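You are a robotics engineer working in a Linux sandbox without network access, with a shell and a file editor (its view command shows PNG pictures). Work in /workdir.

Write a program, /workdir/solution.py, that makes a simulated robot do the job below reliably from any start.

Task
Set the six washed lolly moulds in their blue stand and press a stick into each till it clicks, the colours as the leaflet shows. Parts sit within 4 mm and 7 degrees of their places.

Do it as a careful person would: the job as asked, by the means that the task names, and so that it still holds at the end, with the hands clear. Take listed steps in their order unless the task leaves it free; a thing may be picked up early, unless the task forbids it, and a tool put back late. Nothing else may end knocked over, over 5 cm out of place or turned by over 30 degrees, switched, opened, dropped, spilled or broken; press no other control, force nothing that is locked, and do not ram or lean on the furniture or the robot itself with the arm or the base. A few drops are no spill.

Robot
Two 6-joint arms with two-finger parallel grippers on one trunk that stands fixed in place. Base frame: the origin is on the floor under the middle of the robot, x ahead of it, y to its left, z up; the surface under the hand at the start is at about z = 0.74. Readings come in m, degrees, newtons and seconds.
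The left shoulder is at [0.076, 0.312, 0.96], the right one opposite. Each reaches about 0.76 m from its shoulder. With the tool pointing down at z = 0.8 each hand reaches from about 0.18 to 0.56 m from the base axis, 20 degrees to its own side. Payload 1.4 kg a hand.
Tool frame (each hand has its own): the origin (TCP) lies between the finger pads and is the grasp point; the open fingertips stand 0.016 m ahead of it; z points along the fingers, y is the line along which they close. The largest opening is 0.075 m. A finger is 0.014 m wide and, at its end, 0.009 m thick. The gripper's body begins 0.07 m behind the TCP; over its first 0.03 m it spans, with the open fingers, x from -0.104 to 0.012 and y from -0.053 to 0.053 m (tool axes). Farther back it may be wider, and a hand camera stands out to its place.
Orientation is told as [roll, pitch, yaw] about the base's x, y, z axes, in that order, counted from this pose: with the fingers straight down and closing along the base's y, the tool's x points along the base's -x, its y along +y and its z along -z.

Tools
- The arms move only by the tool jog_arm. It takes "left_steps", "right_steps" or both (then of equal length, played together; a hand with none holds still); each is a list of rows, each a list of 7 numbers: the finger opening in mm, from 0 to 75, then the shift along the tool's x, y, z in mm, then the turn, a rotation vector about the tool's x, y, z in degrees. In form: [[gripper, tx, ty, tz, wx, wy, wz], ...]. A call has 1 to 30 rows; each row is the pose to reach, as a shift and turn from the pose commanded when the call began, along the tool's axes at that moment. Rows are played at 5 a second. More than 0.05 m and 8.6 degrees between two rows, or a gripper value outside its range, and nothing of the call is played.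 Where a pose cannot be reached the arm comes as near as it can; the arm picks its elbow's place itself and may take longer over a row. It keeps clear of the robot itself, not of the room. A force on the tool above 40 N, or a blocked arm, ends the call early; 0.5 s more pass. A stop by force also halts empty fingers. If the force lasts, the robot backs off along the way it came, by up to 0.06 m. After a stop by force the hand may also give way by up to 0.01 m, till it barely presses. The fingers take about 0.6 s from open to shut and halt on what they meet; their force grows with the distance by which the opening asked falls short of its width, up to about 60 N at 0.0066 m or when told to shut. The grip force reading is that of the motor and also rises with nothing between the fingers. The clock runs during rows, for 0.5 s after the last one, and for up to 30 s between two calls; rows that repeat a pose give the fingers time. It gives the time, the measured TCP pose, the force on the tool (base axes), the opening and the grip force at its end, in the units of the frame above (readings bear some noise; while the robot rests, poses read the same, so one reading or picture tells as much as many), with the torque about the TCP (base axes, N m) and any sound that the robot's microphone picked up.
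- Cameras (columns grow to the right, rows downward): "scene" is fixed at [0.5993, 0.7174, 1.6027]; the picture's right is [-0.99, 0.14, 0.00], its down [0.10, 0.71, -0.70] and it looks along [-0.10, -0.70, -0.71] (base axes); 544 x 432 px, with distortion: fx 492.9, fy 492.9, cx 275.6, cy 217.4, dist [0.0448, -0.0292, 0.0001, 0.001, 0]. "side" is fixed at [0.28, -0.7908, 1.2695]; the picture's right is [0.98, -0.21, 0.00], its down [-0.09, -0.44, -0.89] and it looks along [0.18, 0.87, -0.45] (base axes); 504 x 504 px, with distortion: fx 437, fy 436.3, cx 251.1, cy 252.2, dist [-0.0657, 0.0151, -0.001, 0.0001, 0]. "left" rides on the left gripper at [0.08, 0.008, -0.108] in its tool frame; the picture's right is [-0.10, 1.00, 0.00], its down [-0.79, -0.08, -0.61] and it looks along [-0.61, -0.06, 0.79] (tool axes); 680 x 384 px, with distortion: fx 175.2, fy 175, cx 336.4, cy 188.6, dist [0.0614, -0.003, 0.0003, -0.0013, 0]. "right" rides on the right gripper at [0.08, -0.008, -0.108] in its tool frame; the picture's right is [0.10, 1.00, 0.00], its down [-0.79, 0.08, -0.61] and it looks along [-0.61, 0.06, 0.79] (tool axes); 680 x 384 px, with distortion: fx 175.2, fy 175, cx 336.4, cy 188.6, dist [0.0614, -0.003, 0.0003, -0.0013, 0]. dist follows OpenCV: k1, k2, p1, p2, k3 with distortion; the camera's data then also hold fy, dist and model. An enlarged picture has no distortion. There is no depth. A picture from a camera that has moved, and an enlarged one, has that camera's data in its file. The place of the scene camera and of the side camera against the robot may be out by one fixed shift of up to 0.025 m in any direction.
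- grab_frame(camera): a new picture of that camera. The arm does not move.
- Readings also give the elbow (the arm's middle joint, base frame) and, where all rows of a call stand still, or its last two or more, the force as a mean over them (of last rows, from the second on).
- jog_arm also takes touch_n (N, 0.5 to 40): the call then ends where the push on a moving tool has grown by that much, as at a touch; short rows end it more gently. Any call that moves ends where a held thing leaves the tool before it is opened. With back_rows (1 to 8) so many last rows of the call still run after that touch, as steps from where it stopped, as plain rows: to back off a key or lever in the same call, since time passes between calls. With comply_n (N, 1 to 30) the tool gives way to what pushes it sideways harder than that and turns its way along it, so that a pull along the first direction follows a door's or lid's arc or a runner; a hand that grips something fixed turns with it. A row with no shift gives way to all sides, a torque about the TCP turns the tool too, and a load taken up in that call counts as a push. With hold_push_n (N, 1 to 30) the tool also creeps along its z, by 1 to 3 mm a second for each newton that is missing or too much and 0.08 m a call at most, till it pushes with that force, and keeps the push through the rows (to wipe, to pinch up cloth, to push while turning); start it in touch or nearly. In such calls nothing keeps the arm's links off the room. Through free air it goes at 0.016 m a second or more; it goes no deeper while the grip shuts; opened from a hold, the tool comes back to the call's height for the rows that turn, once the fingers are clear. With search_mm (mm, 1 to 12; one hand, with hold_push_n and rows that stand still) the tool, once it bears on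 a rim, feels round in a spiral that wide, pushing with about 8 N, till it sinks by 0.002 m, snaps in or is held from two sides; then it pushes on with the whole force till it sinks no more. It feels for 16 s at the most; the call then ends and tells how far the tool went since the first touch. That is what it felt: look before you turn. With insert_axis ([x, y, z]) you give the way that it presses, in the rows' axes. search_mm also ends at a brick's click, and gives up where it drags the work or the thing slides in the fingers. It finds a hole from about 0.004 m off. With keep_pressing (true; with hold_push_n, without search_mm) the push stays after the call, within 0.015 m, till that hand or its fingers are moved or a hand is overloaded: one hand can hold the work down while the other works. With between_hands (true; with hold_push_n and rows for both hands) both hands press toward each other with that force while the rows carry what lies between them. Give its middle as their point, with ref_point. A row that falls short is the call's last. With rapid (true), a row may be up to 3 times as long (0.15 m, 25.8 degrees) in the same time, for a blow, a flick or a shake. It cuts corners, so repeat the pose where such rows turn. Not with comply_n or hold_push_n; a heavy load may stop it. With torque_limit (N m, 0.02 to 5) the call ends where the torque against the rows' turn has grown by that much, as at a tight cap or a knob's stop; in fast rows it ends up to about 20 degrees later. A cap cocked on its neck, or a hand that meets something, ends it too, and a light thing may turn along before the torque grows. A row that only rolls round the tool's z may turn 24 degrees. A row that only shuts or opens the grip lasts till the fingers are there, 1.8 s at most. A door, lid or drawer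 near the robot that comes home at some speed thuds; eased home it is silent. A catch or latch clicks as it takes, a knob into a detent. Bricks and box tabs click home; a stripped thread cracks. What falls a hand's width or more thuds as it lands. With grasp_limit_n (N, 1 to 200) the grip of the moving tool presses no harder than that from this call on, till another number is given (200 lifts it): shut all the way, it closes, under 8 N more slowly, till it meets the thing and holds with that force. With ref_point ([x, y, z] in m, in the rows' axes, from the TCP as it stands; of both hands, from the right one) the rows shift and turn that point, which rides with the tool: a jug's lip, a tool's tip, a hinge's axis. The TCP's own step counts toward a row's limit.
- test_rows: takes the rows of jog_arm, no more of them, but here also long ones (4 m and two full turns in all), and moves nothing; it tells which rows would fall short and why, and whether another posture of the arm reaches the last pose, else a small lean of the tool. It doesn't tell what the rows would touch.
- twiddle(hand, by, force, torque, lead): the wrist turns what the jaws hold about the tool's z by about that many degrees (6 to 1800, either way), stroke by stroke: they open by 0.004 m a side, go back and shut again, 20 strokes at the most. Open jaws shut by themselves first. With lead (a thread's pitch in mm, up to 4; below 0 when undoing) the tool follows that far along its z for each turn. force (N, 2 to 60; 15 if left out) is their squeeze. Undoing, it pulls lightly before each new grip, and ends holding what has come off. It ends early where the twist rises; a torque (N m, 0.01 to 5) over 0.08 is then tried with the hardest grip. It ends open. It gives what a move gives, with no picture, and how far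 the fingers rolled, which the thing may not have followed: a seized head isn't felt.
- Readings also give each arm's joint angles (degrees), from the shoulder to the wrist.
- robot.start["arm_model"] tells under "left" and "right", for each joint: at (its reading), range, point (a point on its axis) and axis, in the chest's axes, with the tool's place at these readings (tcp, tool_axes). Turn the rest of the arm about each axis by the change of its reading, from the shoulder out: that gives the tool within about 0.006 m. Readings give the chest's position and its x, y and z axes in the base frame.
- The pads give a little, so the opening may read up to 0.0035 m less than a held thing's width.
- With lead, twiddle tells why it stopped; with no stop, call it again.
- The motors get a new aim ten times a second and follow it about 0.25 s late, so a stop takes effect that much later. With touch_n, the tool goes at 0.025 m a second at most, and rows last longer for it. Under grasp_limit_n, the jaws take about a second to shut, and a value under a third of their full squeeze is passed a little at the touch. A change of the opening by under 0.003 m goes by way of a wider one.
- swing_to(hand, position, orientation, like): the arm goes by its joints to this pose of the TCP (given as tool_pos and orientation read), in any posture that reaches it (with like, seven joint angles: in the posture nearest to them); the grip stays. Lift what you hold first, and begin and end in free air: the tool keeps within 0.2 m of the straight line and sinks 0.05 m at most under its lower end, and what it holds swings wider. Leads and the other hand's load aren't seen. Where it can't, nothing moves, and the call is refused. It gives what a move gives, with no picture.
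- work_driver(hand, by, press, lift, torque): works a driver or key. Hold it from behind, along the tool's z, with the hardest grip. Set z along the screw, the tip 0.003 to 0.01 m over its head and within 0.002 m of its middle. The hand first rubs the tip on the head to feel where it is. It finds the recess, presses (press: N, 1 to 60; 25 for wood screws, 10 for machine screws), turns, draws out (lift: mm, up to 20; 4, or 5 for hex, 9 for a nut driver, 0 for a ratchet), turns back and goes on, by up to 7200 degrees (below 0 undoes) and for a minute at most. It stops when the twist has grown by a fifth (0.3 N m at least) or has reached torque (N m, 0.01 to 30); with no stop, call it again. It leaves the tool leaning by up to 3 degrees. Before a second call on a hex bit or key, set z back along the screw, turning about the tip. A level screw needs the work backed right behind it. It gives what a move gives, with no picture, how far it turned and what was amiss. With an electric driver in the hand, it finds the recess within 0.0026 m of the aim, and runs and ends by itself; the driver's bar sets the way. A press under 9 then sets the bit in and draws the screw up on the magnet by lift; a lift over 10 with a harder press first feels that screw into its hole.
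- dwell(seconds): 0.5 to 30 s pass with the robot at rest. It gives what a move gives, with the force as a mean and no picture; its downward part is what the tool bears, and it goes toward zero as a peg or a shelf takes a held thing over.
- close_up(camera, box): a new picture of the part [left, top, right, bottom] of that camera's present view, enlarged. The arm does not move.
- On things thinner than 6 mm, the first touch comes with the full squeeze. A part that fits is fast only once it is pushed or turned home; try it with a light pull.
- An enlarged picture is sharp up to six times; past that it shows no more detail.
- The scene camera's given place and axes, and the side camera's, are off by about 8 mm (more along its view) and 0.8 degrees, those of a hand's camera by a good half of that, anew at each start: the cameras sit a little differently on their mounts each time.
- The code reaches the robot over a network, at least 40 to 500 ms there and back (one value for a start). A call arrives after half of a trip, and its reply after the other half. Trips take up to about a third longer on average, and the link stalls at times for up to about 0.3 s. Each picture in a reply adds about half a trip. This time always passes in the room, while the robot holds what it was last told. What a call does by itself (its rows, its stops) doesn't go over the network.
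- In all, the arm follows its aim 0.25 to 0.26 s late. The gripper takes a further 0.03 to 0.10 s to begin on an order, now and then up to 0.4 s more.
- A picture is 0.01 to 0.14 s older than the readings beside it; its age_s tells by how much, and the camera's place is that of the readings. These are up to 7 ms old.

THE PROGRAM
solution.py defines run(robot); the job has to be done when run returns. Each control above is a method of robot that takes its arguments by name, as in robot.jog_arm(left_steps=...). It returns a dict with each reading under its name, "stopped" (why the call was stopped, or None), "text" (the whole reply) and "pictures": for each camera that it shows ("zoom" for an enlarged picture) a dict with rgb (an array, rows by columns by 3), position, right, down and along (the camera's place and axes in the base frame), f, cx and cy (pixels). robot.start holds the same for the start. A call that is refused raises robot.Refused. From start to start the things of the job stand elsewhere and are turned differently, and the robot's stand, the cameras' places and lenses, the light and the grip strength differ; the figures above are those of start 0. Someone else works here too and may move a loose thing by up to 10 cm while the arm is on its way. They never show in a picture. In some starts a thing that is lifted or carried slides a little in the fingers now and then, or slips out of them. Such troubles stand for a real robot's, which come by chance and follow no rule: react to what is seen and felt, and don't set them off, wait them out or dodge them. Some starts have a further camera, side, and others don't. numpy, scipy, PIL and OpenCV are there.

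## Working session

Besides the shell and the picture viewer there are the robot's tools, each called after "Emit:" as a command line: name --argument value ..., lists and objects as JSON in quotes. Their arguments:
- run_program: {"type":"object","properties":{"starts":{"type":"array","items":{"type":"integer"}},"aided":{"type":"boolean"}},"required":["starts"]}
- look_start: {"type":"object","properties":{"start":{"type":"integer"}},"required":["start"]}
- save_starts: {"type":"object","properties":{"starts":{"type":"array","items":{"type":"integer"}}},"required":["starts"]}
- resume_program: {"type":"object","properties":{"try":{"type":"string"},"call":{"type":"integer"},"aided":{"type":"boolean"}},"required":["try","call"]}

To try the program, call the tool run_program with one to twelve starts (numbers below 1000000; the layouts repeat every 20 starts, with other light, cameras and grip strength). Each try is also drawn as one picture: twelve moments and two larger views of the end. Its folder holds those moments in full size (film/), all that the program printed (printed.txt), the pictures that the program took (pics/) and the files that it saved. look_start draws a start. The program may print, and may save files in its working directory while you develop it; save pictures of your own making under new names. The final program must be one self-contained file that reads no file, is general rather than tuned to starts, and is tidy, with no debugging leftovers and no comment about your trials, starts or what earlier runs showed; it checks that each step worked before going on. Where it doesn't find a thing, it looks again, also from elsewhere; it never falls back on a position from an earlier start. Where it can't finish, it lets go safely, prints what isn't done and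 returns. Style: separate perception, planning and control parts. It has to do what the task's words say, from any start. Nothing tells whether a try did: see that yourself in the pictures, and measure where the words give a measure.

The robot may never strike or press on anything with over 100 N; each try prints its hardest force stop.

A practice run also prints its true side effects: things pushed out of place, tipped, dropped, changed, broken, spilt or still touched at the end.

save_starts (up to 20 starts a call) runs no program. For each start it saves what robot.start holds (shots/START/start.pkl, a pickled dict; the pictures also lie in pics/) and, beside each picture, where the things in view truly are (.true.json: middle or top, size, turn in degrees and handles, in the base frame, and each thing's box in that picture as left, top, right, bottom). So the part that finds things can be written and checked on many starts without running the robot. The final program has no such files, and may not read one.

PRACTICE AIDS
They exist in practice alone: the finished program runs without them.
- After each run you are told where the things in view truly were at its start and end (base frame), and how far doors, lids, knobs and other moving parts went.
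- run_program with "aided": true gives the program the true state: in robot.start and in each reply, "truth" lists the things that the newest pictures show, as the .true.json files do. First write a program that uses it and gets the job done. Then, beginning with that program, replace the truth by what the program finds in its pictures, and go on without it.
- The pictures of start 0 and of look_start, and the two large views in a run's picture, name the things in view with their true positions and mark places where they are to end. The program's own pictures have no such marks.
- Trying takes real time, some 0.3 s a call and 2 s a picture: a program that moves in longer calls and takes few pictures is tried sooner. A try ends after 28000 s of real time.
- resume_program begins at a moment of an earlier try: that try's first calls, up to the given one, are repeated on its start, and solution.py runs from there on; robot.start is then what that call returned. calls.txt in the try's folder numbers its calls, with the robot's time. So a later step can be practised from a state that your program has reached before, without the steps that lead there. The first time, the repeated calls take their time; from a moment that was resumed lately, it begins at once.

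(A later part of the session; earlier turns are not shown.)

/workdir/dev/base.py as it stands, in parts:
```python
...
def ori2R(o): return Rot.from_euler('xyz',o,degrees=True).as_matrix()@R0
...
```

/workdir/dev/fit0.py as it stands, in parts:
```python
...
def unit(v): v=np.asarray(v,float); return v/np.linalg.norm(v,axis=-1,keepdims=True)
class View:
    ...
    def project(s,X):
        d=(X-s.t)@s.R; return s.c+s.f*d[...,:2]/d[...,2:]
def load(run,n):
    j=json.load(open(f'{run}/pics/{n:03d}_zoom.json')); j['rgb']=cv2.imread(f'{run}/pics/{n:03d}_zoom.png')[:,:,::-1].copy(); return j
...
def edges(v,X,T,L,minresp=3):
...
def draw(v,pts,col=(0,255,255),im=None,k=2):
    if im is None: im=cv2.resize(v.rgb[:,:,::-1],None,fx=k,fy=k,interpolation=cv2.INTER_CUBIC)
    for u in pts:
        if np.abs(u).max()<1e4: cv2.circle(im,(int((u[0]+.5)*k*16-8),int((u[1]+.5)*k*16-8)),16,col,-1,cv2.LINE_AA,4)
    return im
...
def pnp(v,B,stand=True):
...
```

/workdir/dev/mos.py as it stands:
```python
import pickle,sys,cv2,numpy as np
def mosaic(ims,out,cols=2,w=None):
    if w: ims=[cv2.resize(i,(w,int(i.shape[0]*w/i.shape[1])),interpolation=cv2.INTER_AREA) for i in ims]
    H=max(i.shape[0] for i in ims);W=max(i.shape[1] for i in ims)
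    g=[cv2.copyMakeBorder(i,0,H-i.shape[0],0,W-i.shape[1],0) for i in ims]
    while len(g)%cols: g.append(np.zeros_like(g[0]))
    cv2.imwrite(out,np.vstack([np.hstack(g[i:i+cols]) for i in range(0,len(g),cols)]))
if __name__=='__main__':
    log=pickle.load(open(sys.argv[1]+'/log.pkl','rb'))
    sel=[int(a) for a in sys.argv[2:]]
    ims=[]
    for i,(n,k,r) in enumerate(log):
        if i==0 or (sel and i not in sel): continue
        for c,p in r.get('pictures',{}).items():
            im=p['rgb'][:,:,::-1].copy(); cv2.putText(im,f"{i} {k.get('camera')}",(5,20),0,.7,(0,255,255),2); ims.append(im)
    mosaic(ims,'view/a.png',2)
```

```bash
cd /workdir; cat > dev/g5.py <<'E'
import sys; sys.path.insert(0,'dev')
from fit0 import *; from kin import Kin, ori2R
for run in('004_start4','004_start1','004_start11'):
    log=pickle.load(open(f'runs/{run}/log.pkl','rb')); out=pickle.load(open(f'runs/{run}/pnp.pkl','rb'))
    for h in('left','right'):
        K=Kin(log[0][2],h); rows=[]
        for (i,hh,sc,m,last,R0_,t0,R,t) in out:
            if hh!=h or sc<230: continue
            q=np.radians(np.array(last[h+'_joint angles'])[K.idx]); p,Rt,P,A=K.fk(q,True)
            Jq=np.vstack([np.cross(A,t0-P).T,A.T])
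            Jm=np.block([[Rt,np.zeros((3,3))],[np.zeros((3,3)),Rt]])
            com=p-0.13*Rt[:,2]-0.044*Rt[:,0]; tau=(np.cross(com-P,[0,0,-1])*A).sum(1)
            Jb=np.block([[np.eye(3),np.cross(np.eye(3),t0-P[0]).T],[np.zeros((3,3)),np.eye(3)]])
            Jl=np.vstack([np.c_[unit(P[2]-P[1]),unit(P[3]-P[2])],np.zeros((3,2))])
            rows.append((i,np.hstack([Jq,Jm,Jq*tau,Jb,Jl]),np.r_[t-t0,Rot.from_matrix(R@R0_.T).as_rotvec()]))
        base=np.r_[[.02]*6,[.004]*3,[.008]*3,[.1]*6];z=1e-7
        for name,sg in(('base shift',np.r_[base,[.005]*3,[z]*5]),('links',np.r_[base,[z]*6,.003,.003]),('base6',np.r_[base,[.005]*3,[.01]*3,z,z]),('all',np.r_[base,[.005]*3,[.01]*3,.003,.003])):
            W=np.r_[[1/.0007]*3,[1/.003]*3]
            J=np.vstack([r[1]*W[:,None] for r in rows]); y=np.concatenate([r[2]*W for r in rows])
            x=np.linalg.solve(J.T@J+np.diag(1/sg**2),J.T@y); e=np.array([r[2]-r[1]@x for r in rows])
            print(run,h,name,'rms mm',np.round(np.sqrt((e[:,:3]**2).mean(0))*1e3,1),'deg',np.round(np.degrees(np.sqrt((e[:,3:]**2).mean(0))),2),'max',np.round(np.abs(e[:,:3]).max()*1e3,1))
        print('   dq',np.round(np.degrees(x[:6]),1),'mount',np.round(x[6:9]*1e3,1),np.round(np.degrees(x[9:12]),1),'sag',np.round(x[12:18],3),'base',np.round(x[18:21]*1e3,1),np.round(np.degrees(x[21:24]),1),np.round(x[24:]*1e3,1))
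        if run=='004_start4' and h=='left':
            for r,ee in zip(rows,e): print('      ',r[0],np.round(ee[:3]*1e3,1),np.round(np.degrees(ee[3:]),2))
E
python3 dev/g5.py
```

```text
004_start4 left base shift rms mm [0.7 0.6 0.7] deg [0.15 0.11 0.08] max 1.5
004_start4 left links rms mm [1.3 2.7 1. ] deg [0.26 0.09 0.12] max 6.2
004_start4 left base6 rms mm [0.5 0.5 0.5] deg [0.07 0.12 0.1 ] max 1.1
004_start4 left all rms mm [0.5 0.5 0.5] deg [0.07 0.11 0.1 ] max 1.1
   dq [ 0.1  0.2 -0.1  3.1  0.5 -0.2] mount [-0.1  3.1  7.5] [-0.1  0.  -0. ] sag [ 0.     0.011  0.017  0.135  0.027 -0.   ] base [15.4  0.2 -3.1] [ 0.2 -0.6 -0. ] [ 0.7 -0.5]
       32 [0.  0.3 0.8] [-0.11  0.16 -0.04]
       33 [-0.5 -0.   0.4] [-0.07  0.09 -0.05]
       36 [-0.1 -0.7 -0.3] [ 0.04 -0.1  -0.13]
       39 [-0.2 -0.2 -0.1] [-0.   -0.14 -0.14]
       42 [-0.  -0.1 -0.4] [ 0.01 -0.03 -0.08]
       45 [ 0.1  0.1 -0.5] [-0.02 -0.08  0.13]
       47 [ 0.8  1.1 -0.2] [-0.01 -0.1   0.12]
       49 [-0.   0.2 -0.5] [0.   0.07 0.16]
       51 [-0.1 -0.5 -0.1] [-0.01 -0.09 -0.08]
       53 [-1.1  0.8 -0.4] [ 0.15 -0.1  -0.03]
       55 [ 0.8 -0.7  0.9] [-0.11  0.18  0.07]
       57 [ 0.7 -0.2  0.4] [-0.09  0.08  0.1 ]
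       59 [ 0.  -0.1 -0. ] [-0.09  0.12 -0.02]
004_start4 right base shift rms mm [0.5 0.6 0.4] deg [0.23 0.12 0.1 ] max 1.6
004_start4 right links rms mm [0.6 0.6 0.5] deg [0.23 0.12 0.1 ] max 1.5
004_start4 right base6 rms mm [0.4 0.5 0.3] deg [0.08 0.08 0.08] max 1.1
004_start4 right all rms mm [0.3 0.5 0.2] deg [0.08 0.08 0.08] max 1.1
   dq [-0.5  0.5 -0.1  0.2 -1.1  1.9] mount [1.  2.8 0.4] [-0.3  0.   0.2] sag [0.    0.008 0.012 0.09  0.018 0.   ] base [ 0.2 -2.6 -1.9] [ 0.  -1.  -0.1] [1. 1.]
004_start1 left base shift rms mm [0.6 0.7 0.5] deg [0.06 0.13 0.09] max 1.4
004_start1 left links rms mm [1.3 2.5 0.8] deg [0.24 0.13 0.14] max 5.2
004_start1 left base6 rms mm [0.6 0.6 0.4] deg [0.06 0.15 0.1 ] max 1.5
004_start1 left all rms mm [0.6 0.6 0.4] deg [0.06 0.14 0.1 ] max 1.4
   dq [ 0.2 -0.4 -0.2  2.3  0.4  1.1] mount [ 0.2 -1.6  4. ] [ 0.3 -0.  -0.1] sag [0.    0.003 0.039 0.133 0.026 0.   ] base [13.4  2.1 -2. ] [ 0.2 -0.1 -0. ] [ 0.7 -1.3]
004_start1 right base shift rms mm [0.4 0.6 0.5] deg [0.14 0.11 0.12] max 1.6
004_start1 right links rms mm [0.4 0.6 0.5] deg [0.14 0.11 0.12] max 1.3
004_start1 right base6 rms mm [0.4 0.5 0.4] deg [0.1  0.09 0.13] max 1.3
004_start1 right all rms mm [0.4 0.5 0.4] deg [0.1  0.09 0.13] max 1.3
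   dq [-0.4 -0.1 -0.1 -0.8 -1.5  0.3] mount [-3.  -0.9  3.1] [-0.2 -0.4  0.1] sag [0.    0.011 0.02  0.082 0.033 0.   ] base [-1.3 -1.6 -0.6] [-0.1 -0.4 -0.1] [1.2 0.1]
004_start11 left base shift rms mm [0.6 0.7 0.6] deg [0.09 0.16 0.11] max 1.5
004_start11 left links rms mm [0.6 0.9 0.7] deg [0.13 0.19 0.11] max 1.9
004_start11 left base6 rms mm [0.6 0.7 0.5] deg [0.09 0.16 0.12] max 1.4
004_start11 left all rms mm [0.6 0.6 0.6] deg [0.09 0.16 0.12] max 1.3
   dq [ 0.  -0.5 -0.4 -1.1  0.1 -1.5] mount [ 0.2 -0.8 -2.5] [ 0.2 -0.   0.3] sag [0.    0.017 0.041 0.106 0.035 0.   ] base [-1.4 -2.5 -0.7] [-0.  -0.4 -0. ] [-0.1 -1.4]
004_start11 right base shift rms mm [0.5 0.7 0.6] deg [0.15 0.13 0.14] max 1.3
004_start11 right links rms mm [0.5 1.1 0.7] deg [0.14 0.15 0.14] max 2.0
004_start11 right base6 rms mm [0.4 0.6 0.4] deg [0.09 0.09 0.14] max 1.6
004_start11 right all rms mm [0.4 0.6 0.3] deg [0.09 0.09 0.14] max 1.6
   dq [-0.6  0.1 -0.  -0.8 -2.6 -4.2] mount [-2.2 -0.8 -4.3] [-0.2 -0.4 -0.6] sag [0.    0.012 0.016 0.09  0.028 0.   ] base [-3.4 -0.3  0.6] [-0.3 -0.5 -0.2] [1.5 0.1]
```

```bash
cd /workdir; cat > dev/g6.py <<'E'
import sys; sys.path.insert(0,'dev')
from fit0 import *; from kin import ori2R; from mos import mosaic
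data=[]
for run in('004_start4','004_start1','004_start11','004_start7'):
    log=pickle.load(open(f'runs/{run}/log.pkl','rb'))
    for i,(n,k,r) in enumerate(log):
        if 'left_tool_pos' in r: last=r
        if n=='close_up' and k['box'][0] in(190,270):
            h=k['camera']; v=View(r['pictures']['zoom']); R=ori2R(last[h+'_orientation']); p=np.array(last[h+'_tool_pos'])
            v.t=R.T@(v.t-p); v.R=R.T@v.R; data.append((run+h,v,last[h+'_gripper_width'],k['box'][0]))
keys=sorted({d[0] for d in data})
print(data[0][1].t,data[0][1].R.T)
# hand picked: start4 right, big zoom, openings 36 and 10
def tri(us,ds,sg):
    def res(x): return np.concatenate([d[1].project(np.array([x[0],sg*(d[2]/2+x[1]),x[2]]))-u for u,d in zip(us,ds)])
    return least_squares(res,[0,0,0.]).x*1e3
A=[data[0],data[2],data[4]];B=[data[1],data[3],data[5]]
print('tip -',tri([(76,124),(195,134),(274,140)],B,-1),'tip +',tri([(542,162),(426,153),(349,147)],B,1))
print('kink -',tri([(134,226),(222,237)],B[1:],-1),'kink +',tri([(617,270),(485,256),(400,246)],B,1))
print('inner +',tri([(521,212),(408,199),(340,192)],B,1))
print('corner +',tri([(619,303),(530,298),(470,297)],A,1),'corner+2',tri([(594,266),(513,260),(460,260)],A,1),'inner base',tri([(428,353),(372,345),(336,340)],A,1))
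print('corner -',tri([(38,235),(135,238),(192,240)],A,-1))
E
python3 dev/g6.py; python3 - <<'E'
import cv2,numpy as np,glob
fs=sorted(glob.glob('/workdir/runs/004_start11/film/*.png'))
print(len(fs),cv2.imread(fs[0]).shape)
E
```

```text
[ 0.0792 -0.0064 -0.1074] [[ 0.099   0.9951 -0.0006]
 [-0.7867  0.0779 -0.6124]
 [-0.6094  0.0611  0.7905]]
tip - [ 3.7789  2.2271 15.3201] tip + [ 5.6269  0.0182 12.4509]
kink - [ 0.7547  8.6034 -7.5786] kink + [  3.3791   6.9716 -10.9737]
inner + [-5.6112 -0.5058 14.7371]
corner + [  4.8041  24.4664 -62.0255] corner+2 [  2.7486  25.6059 -51.4935] inner base [-61.3159   3.5696 -42.4155]
corner - [  3.2598  24.6012 -51.8531]
12 (400, 640, 3)
```

```bash
cd /workdir; python3 - <<'E'
s=open('dev/g6.py').read()
s=s[:s.index('# hand picked')]
s+='''
x0=np.array([[-50,0,-35],[-5.6,0,14],[4,0,15],[4,2.3,15],[2,7.5,-9],[3,25,-52]])*1e-3
def pts(V,w):
    P=[];T=[]
    for sg in(1,-1):
        W=V*[1,sg,1]+[0,sg*w/2,0]
        for a,b,m in zip(W[:-1],W[1:],(10,6,4,10,10)):
            u=(np.arange(m)+.5)/m; P.append(a+u[:,None]*(b-a)); T.append(np.tile(unit(b-a),(m,1)))
    return np.vstack(P),np.vstack(T)
def dark(v):
    m=v.rgb.max(2).astype(np.float32); return cv2.GaussianBlur(np.clip((95-m)/25,0,1),(0,0),1)
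off={}
for key in keys:
    best=None;D=[(d,dark(d[1])) for d in data if d[0]==key and d[3]==190]
    g=np.arange(-9,9.1,1)*1e-3; G=np.array(np.meshgrid(g,g,g)).reshape(3,-1).T; sc=0
    for d,m in D:
        P,T=pts(x0,d[2]); v=d[1]; t=unit(v.project(P+1e-4*T)-v.project(P)); n=np.c_[-t[:,1],t[:,0]]*np.repeat([1,-1],40)[:,None]
        U=v.project(P[None]+G[:,None]).astype(np.float32); n=n.astype(np.float32)
        f=lambda U:cv2.remap(m,U[...,0],U[...,1],1)
        sc=sc+(f(U+2*n)-f(U-2*n)).sum(1)
    off[key]=G[sc.argmax()]; print(key,off[key]*1e3,sc.max(),sc.min())
x=np.r_[x0.ravel(),np.array([off[k] for k in keys]).ravel()]*1e3
def un(x): return x[:18].reshape(6,3)*1e-3,dict(zip(keys,x[18:].reshape(-1,3)*1e-3))
for L in(8,6,4,3,3):
    V,o=un(x);obs=[]
    for key,v,w,b in data:
        P,T=pts(V,w); obs.append(edges(v,P+o[key],T,L*(1 if b==190 else 1.8),4))
    def res(x):
        V,o=un(x);r=[]
        for (key,v,w,b),(u,n,ok) in zip(data,obs):
            P,T=pts(V,w); r.append(((v.project(P+o[key])-u)*n).sum(1)[ok]/(1 if b==190 else 1.8))
        return np.concatenate(r+[(x[:18]-x0.ravel()*1e3)*.1,x[18:]*.3,x[[1,4,7]]*.2])
    x=least_squares(res,x,loss='soft_l1',f_scale=.3,max_nfev=15).x
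print(np.round(x[:18].reshape(6,3),1),np.median(np.abs(res(x))));V,o=un(x)
for k in keys: print(k,np.round(o[k]*1e3,1))
print('mean',np.mean(list(o.values()),0)*1e3)
mosaic([draw(v,v.project(pts(V,w)[0]+o[key]),k=1) for key,v,w,b in data[::5][:6]],'view/a.png',3,w=500)
'''
open('dev/g7.py','w').write(s)
E
python3 dev/g7.py
```

```text
[ 0.0792 -0.0064 -0.1074] [[ 0.099   0.9951 -0.0006]
 [-0.7867  0.0779 -0.6124]
 [-0.6094  0.0611  0.7905]]
004_start11left [3. 2. 1.] 170.08679 -15.786301
004_start11right [4. 0. 4.] 135.03389 -12.068926
004_start1left [ 3.  0. -4.] 137.19366 -10.055508
004_start1right [ 9.  1. -5.] 133.0886 -15.535288
004_start4left [ 5. -4. -9.] 172.67758 -15.242689
004_start4right [ 2. -1. -3.] 159.1679 -13.275902
004_start7left [ 9.  0. -6.] 170.77147 -12.889313
004_start7right [-2. -2. -3.] 147.71107 -16.702974
[[-49.6   2.2 -34.4]
 [ -7.   -0.3  11.3]
 [  6.1   0.   14.4]
 [  6.9   2.6  14.1]
 [  6.6   7.6 -13. ]
 [  6.4  24.4 -53.1]] 0.41636199344754216
004_start11left [-0.6  2.1  4.3]
004_start11right [ 1.3 -0.3  5.9]
004_start1left [-0.3  0.4 -1.7]
004_start1right [ 4.9  1.6 -1.3]
004_start4left [ 1.4 -4.1 -6.6]
004_start4right [-1.9 -0.7  0.2]
004_start7left [ 5.  -0.1 -2.3]
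004_start7right [-6.4 -1.5  1. ]
mean [ 0.4172 -0.3197 -0.0559]
```

View /workdir/view/a.png

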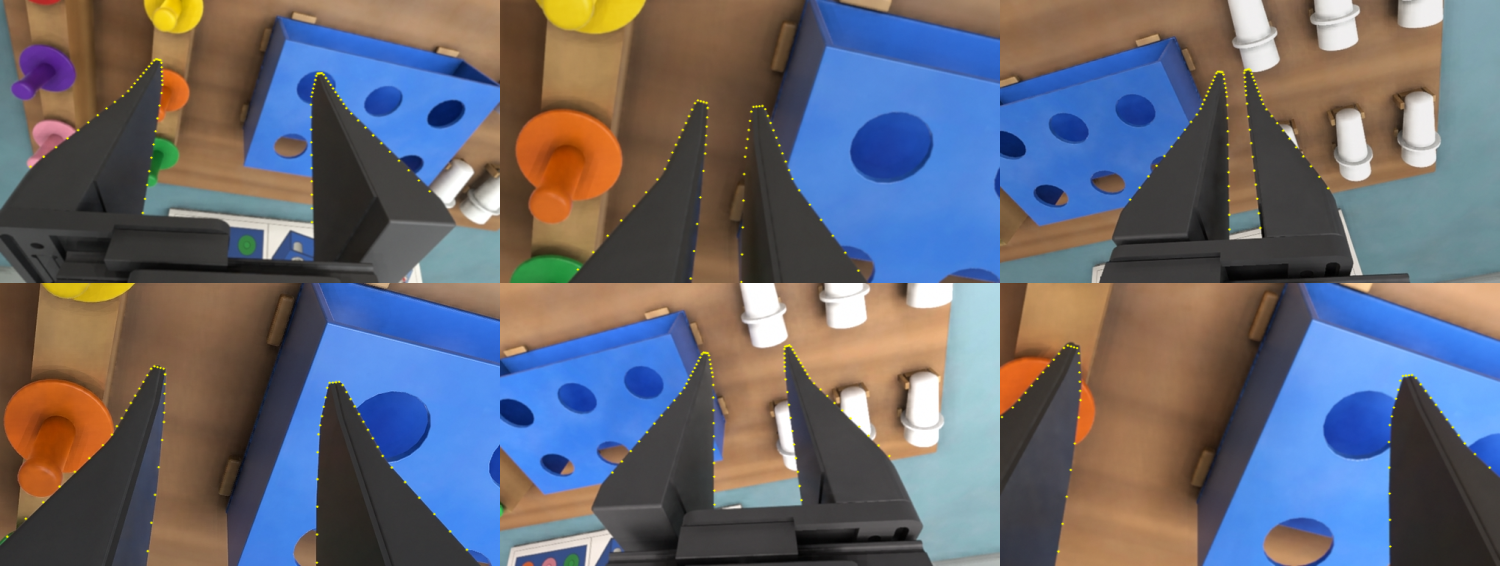

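```bash
cd /workdir; python3 - <<'E'
import sys; sys.path.insert(0,'dev')
import pickle,cv2,numpy as np
from mos import mosaic
ims=[]
for s in range(20):
    d=pickle.load(open(f'shots/{s}/start.pkl','rb'))
    for h,x in(('left',0),('right',290)):
        if h=='left' and d['left_tool_pos'][1]<.3: x=130
        if h=='right' and d['right_tool_pos'][1]>-.3: x=170
        im=d['pictures'][h]['rgb'][110:290,x:x+380,::-1].copy(); cv2.putText(im,f'{s}{h[0]}',(3,18),0,.6,(0,0,255),2); ims.append(im)
mosaic(ims,'view/a.png',5,w=300)
E
```

```text
(no output)
```

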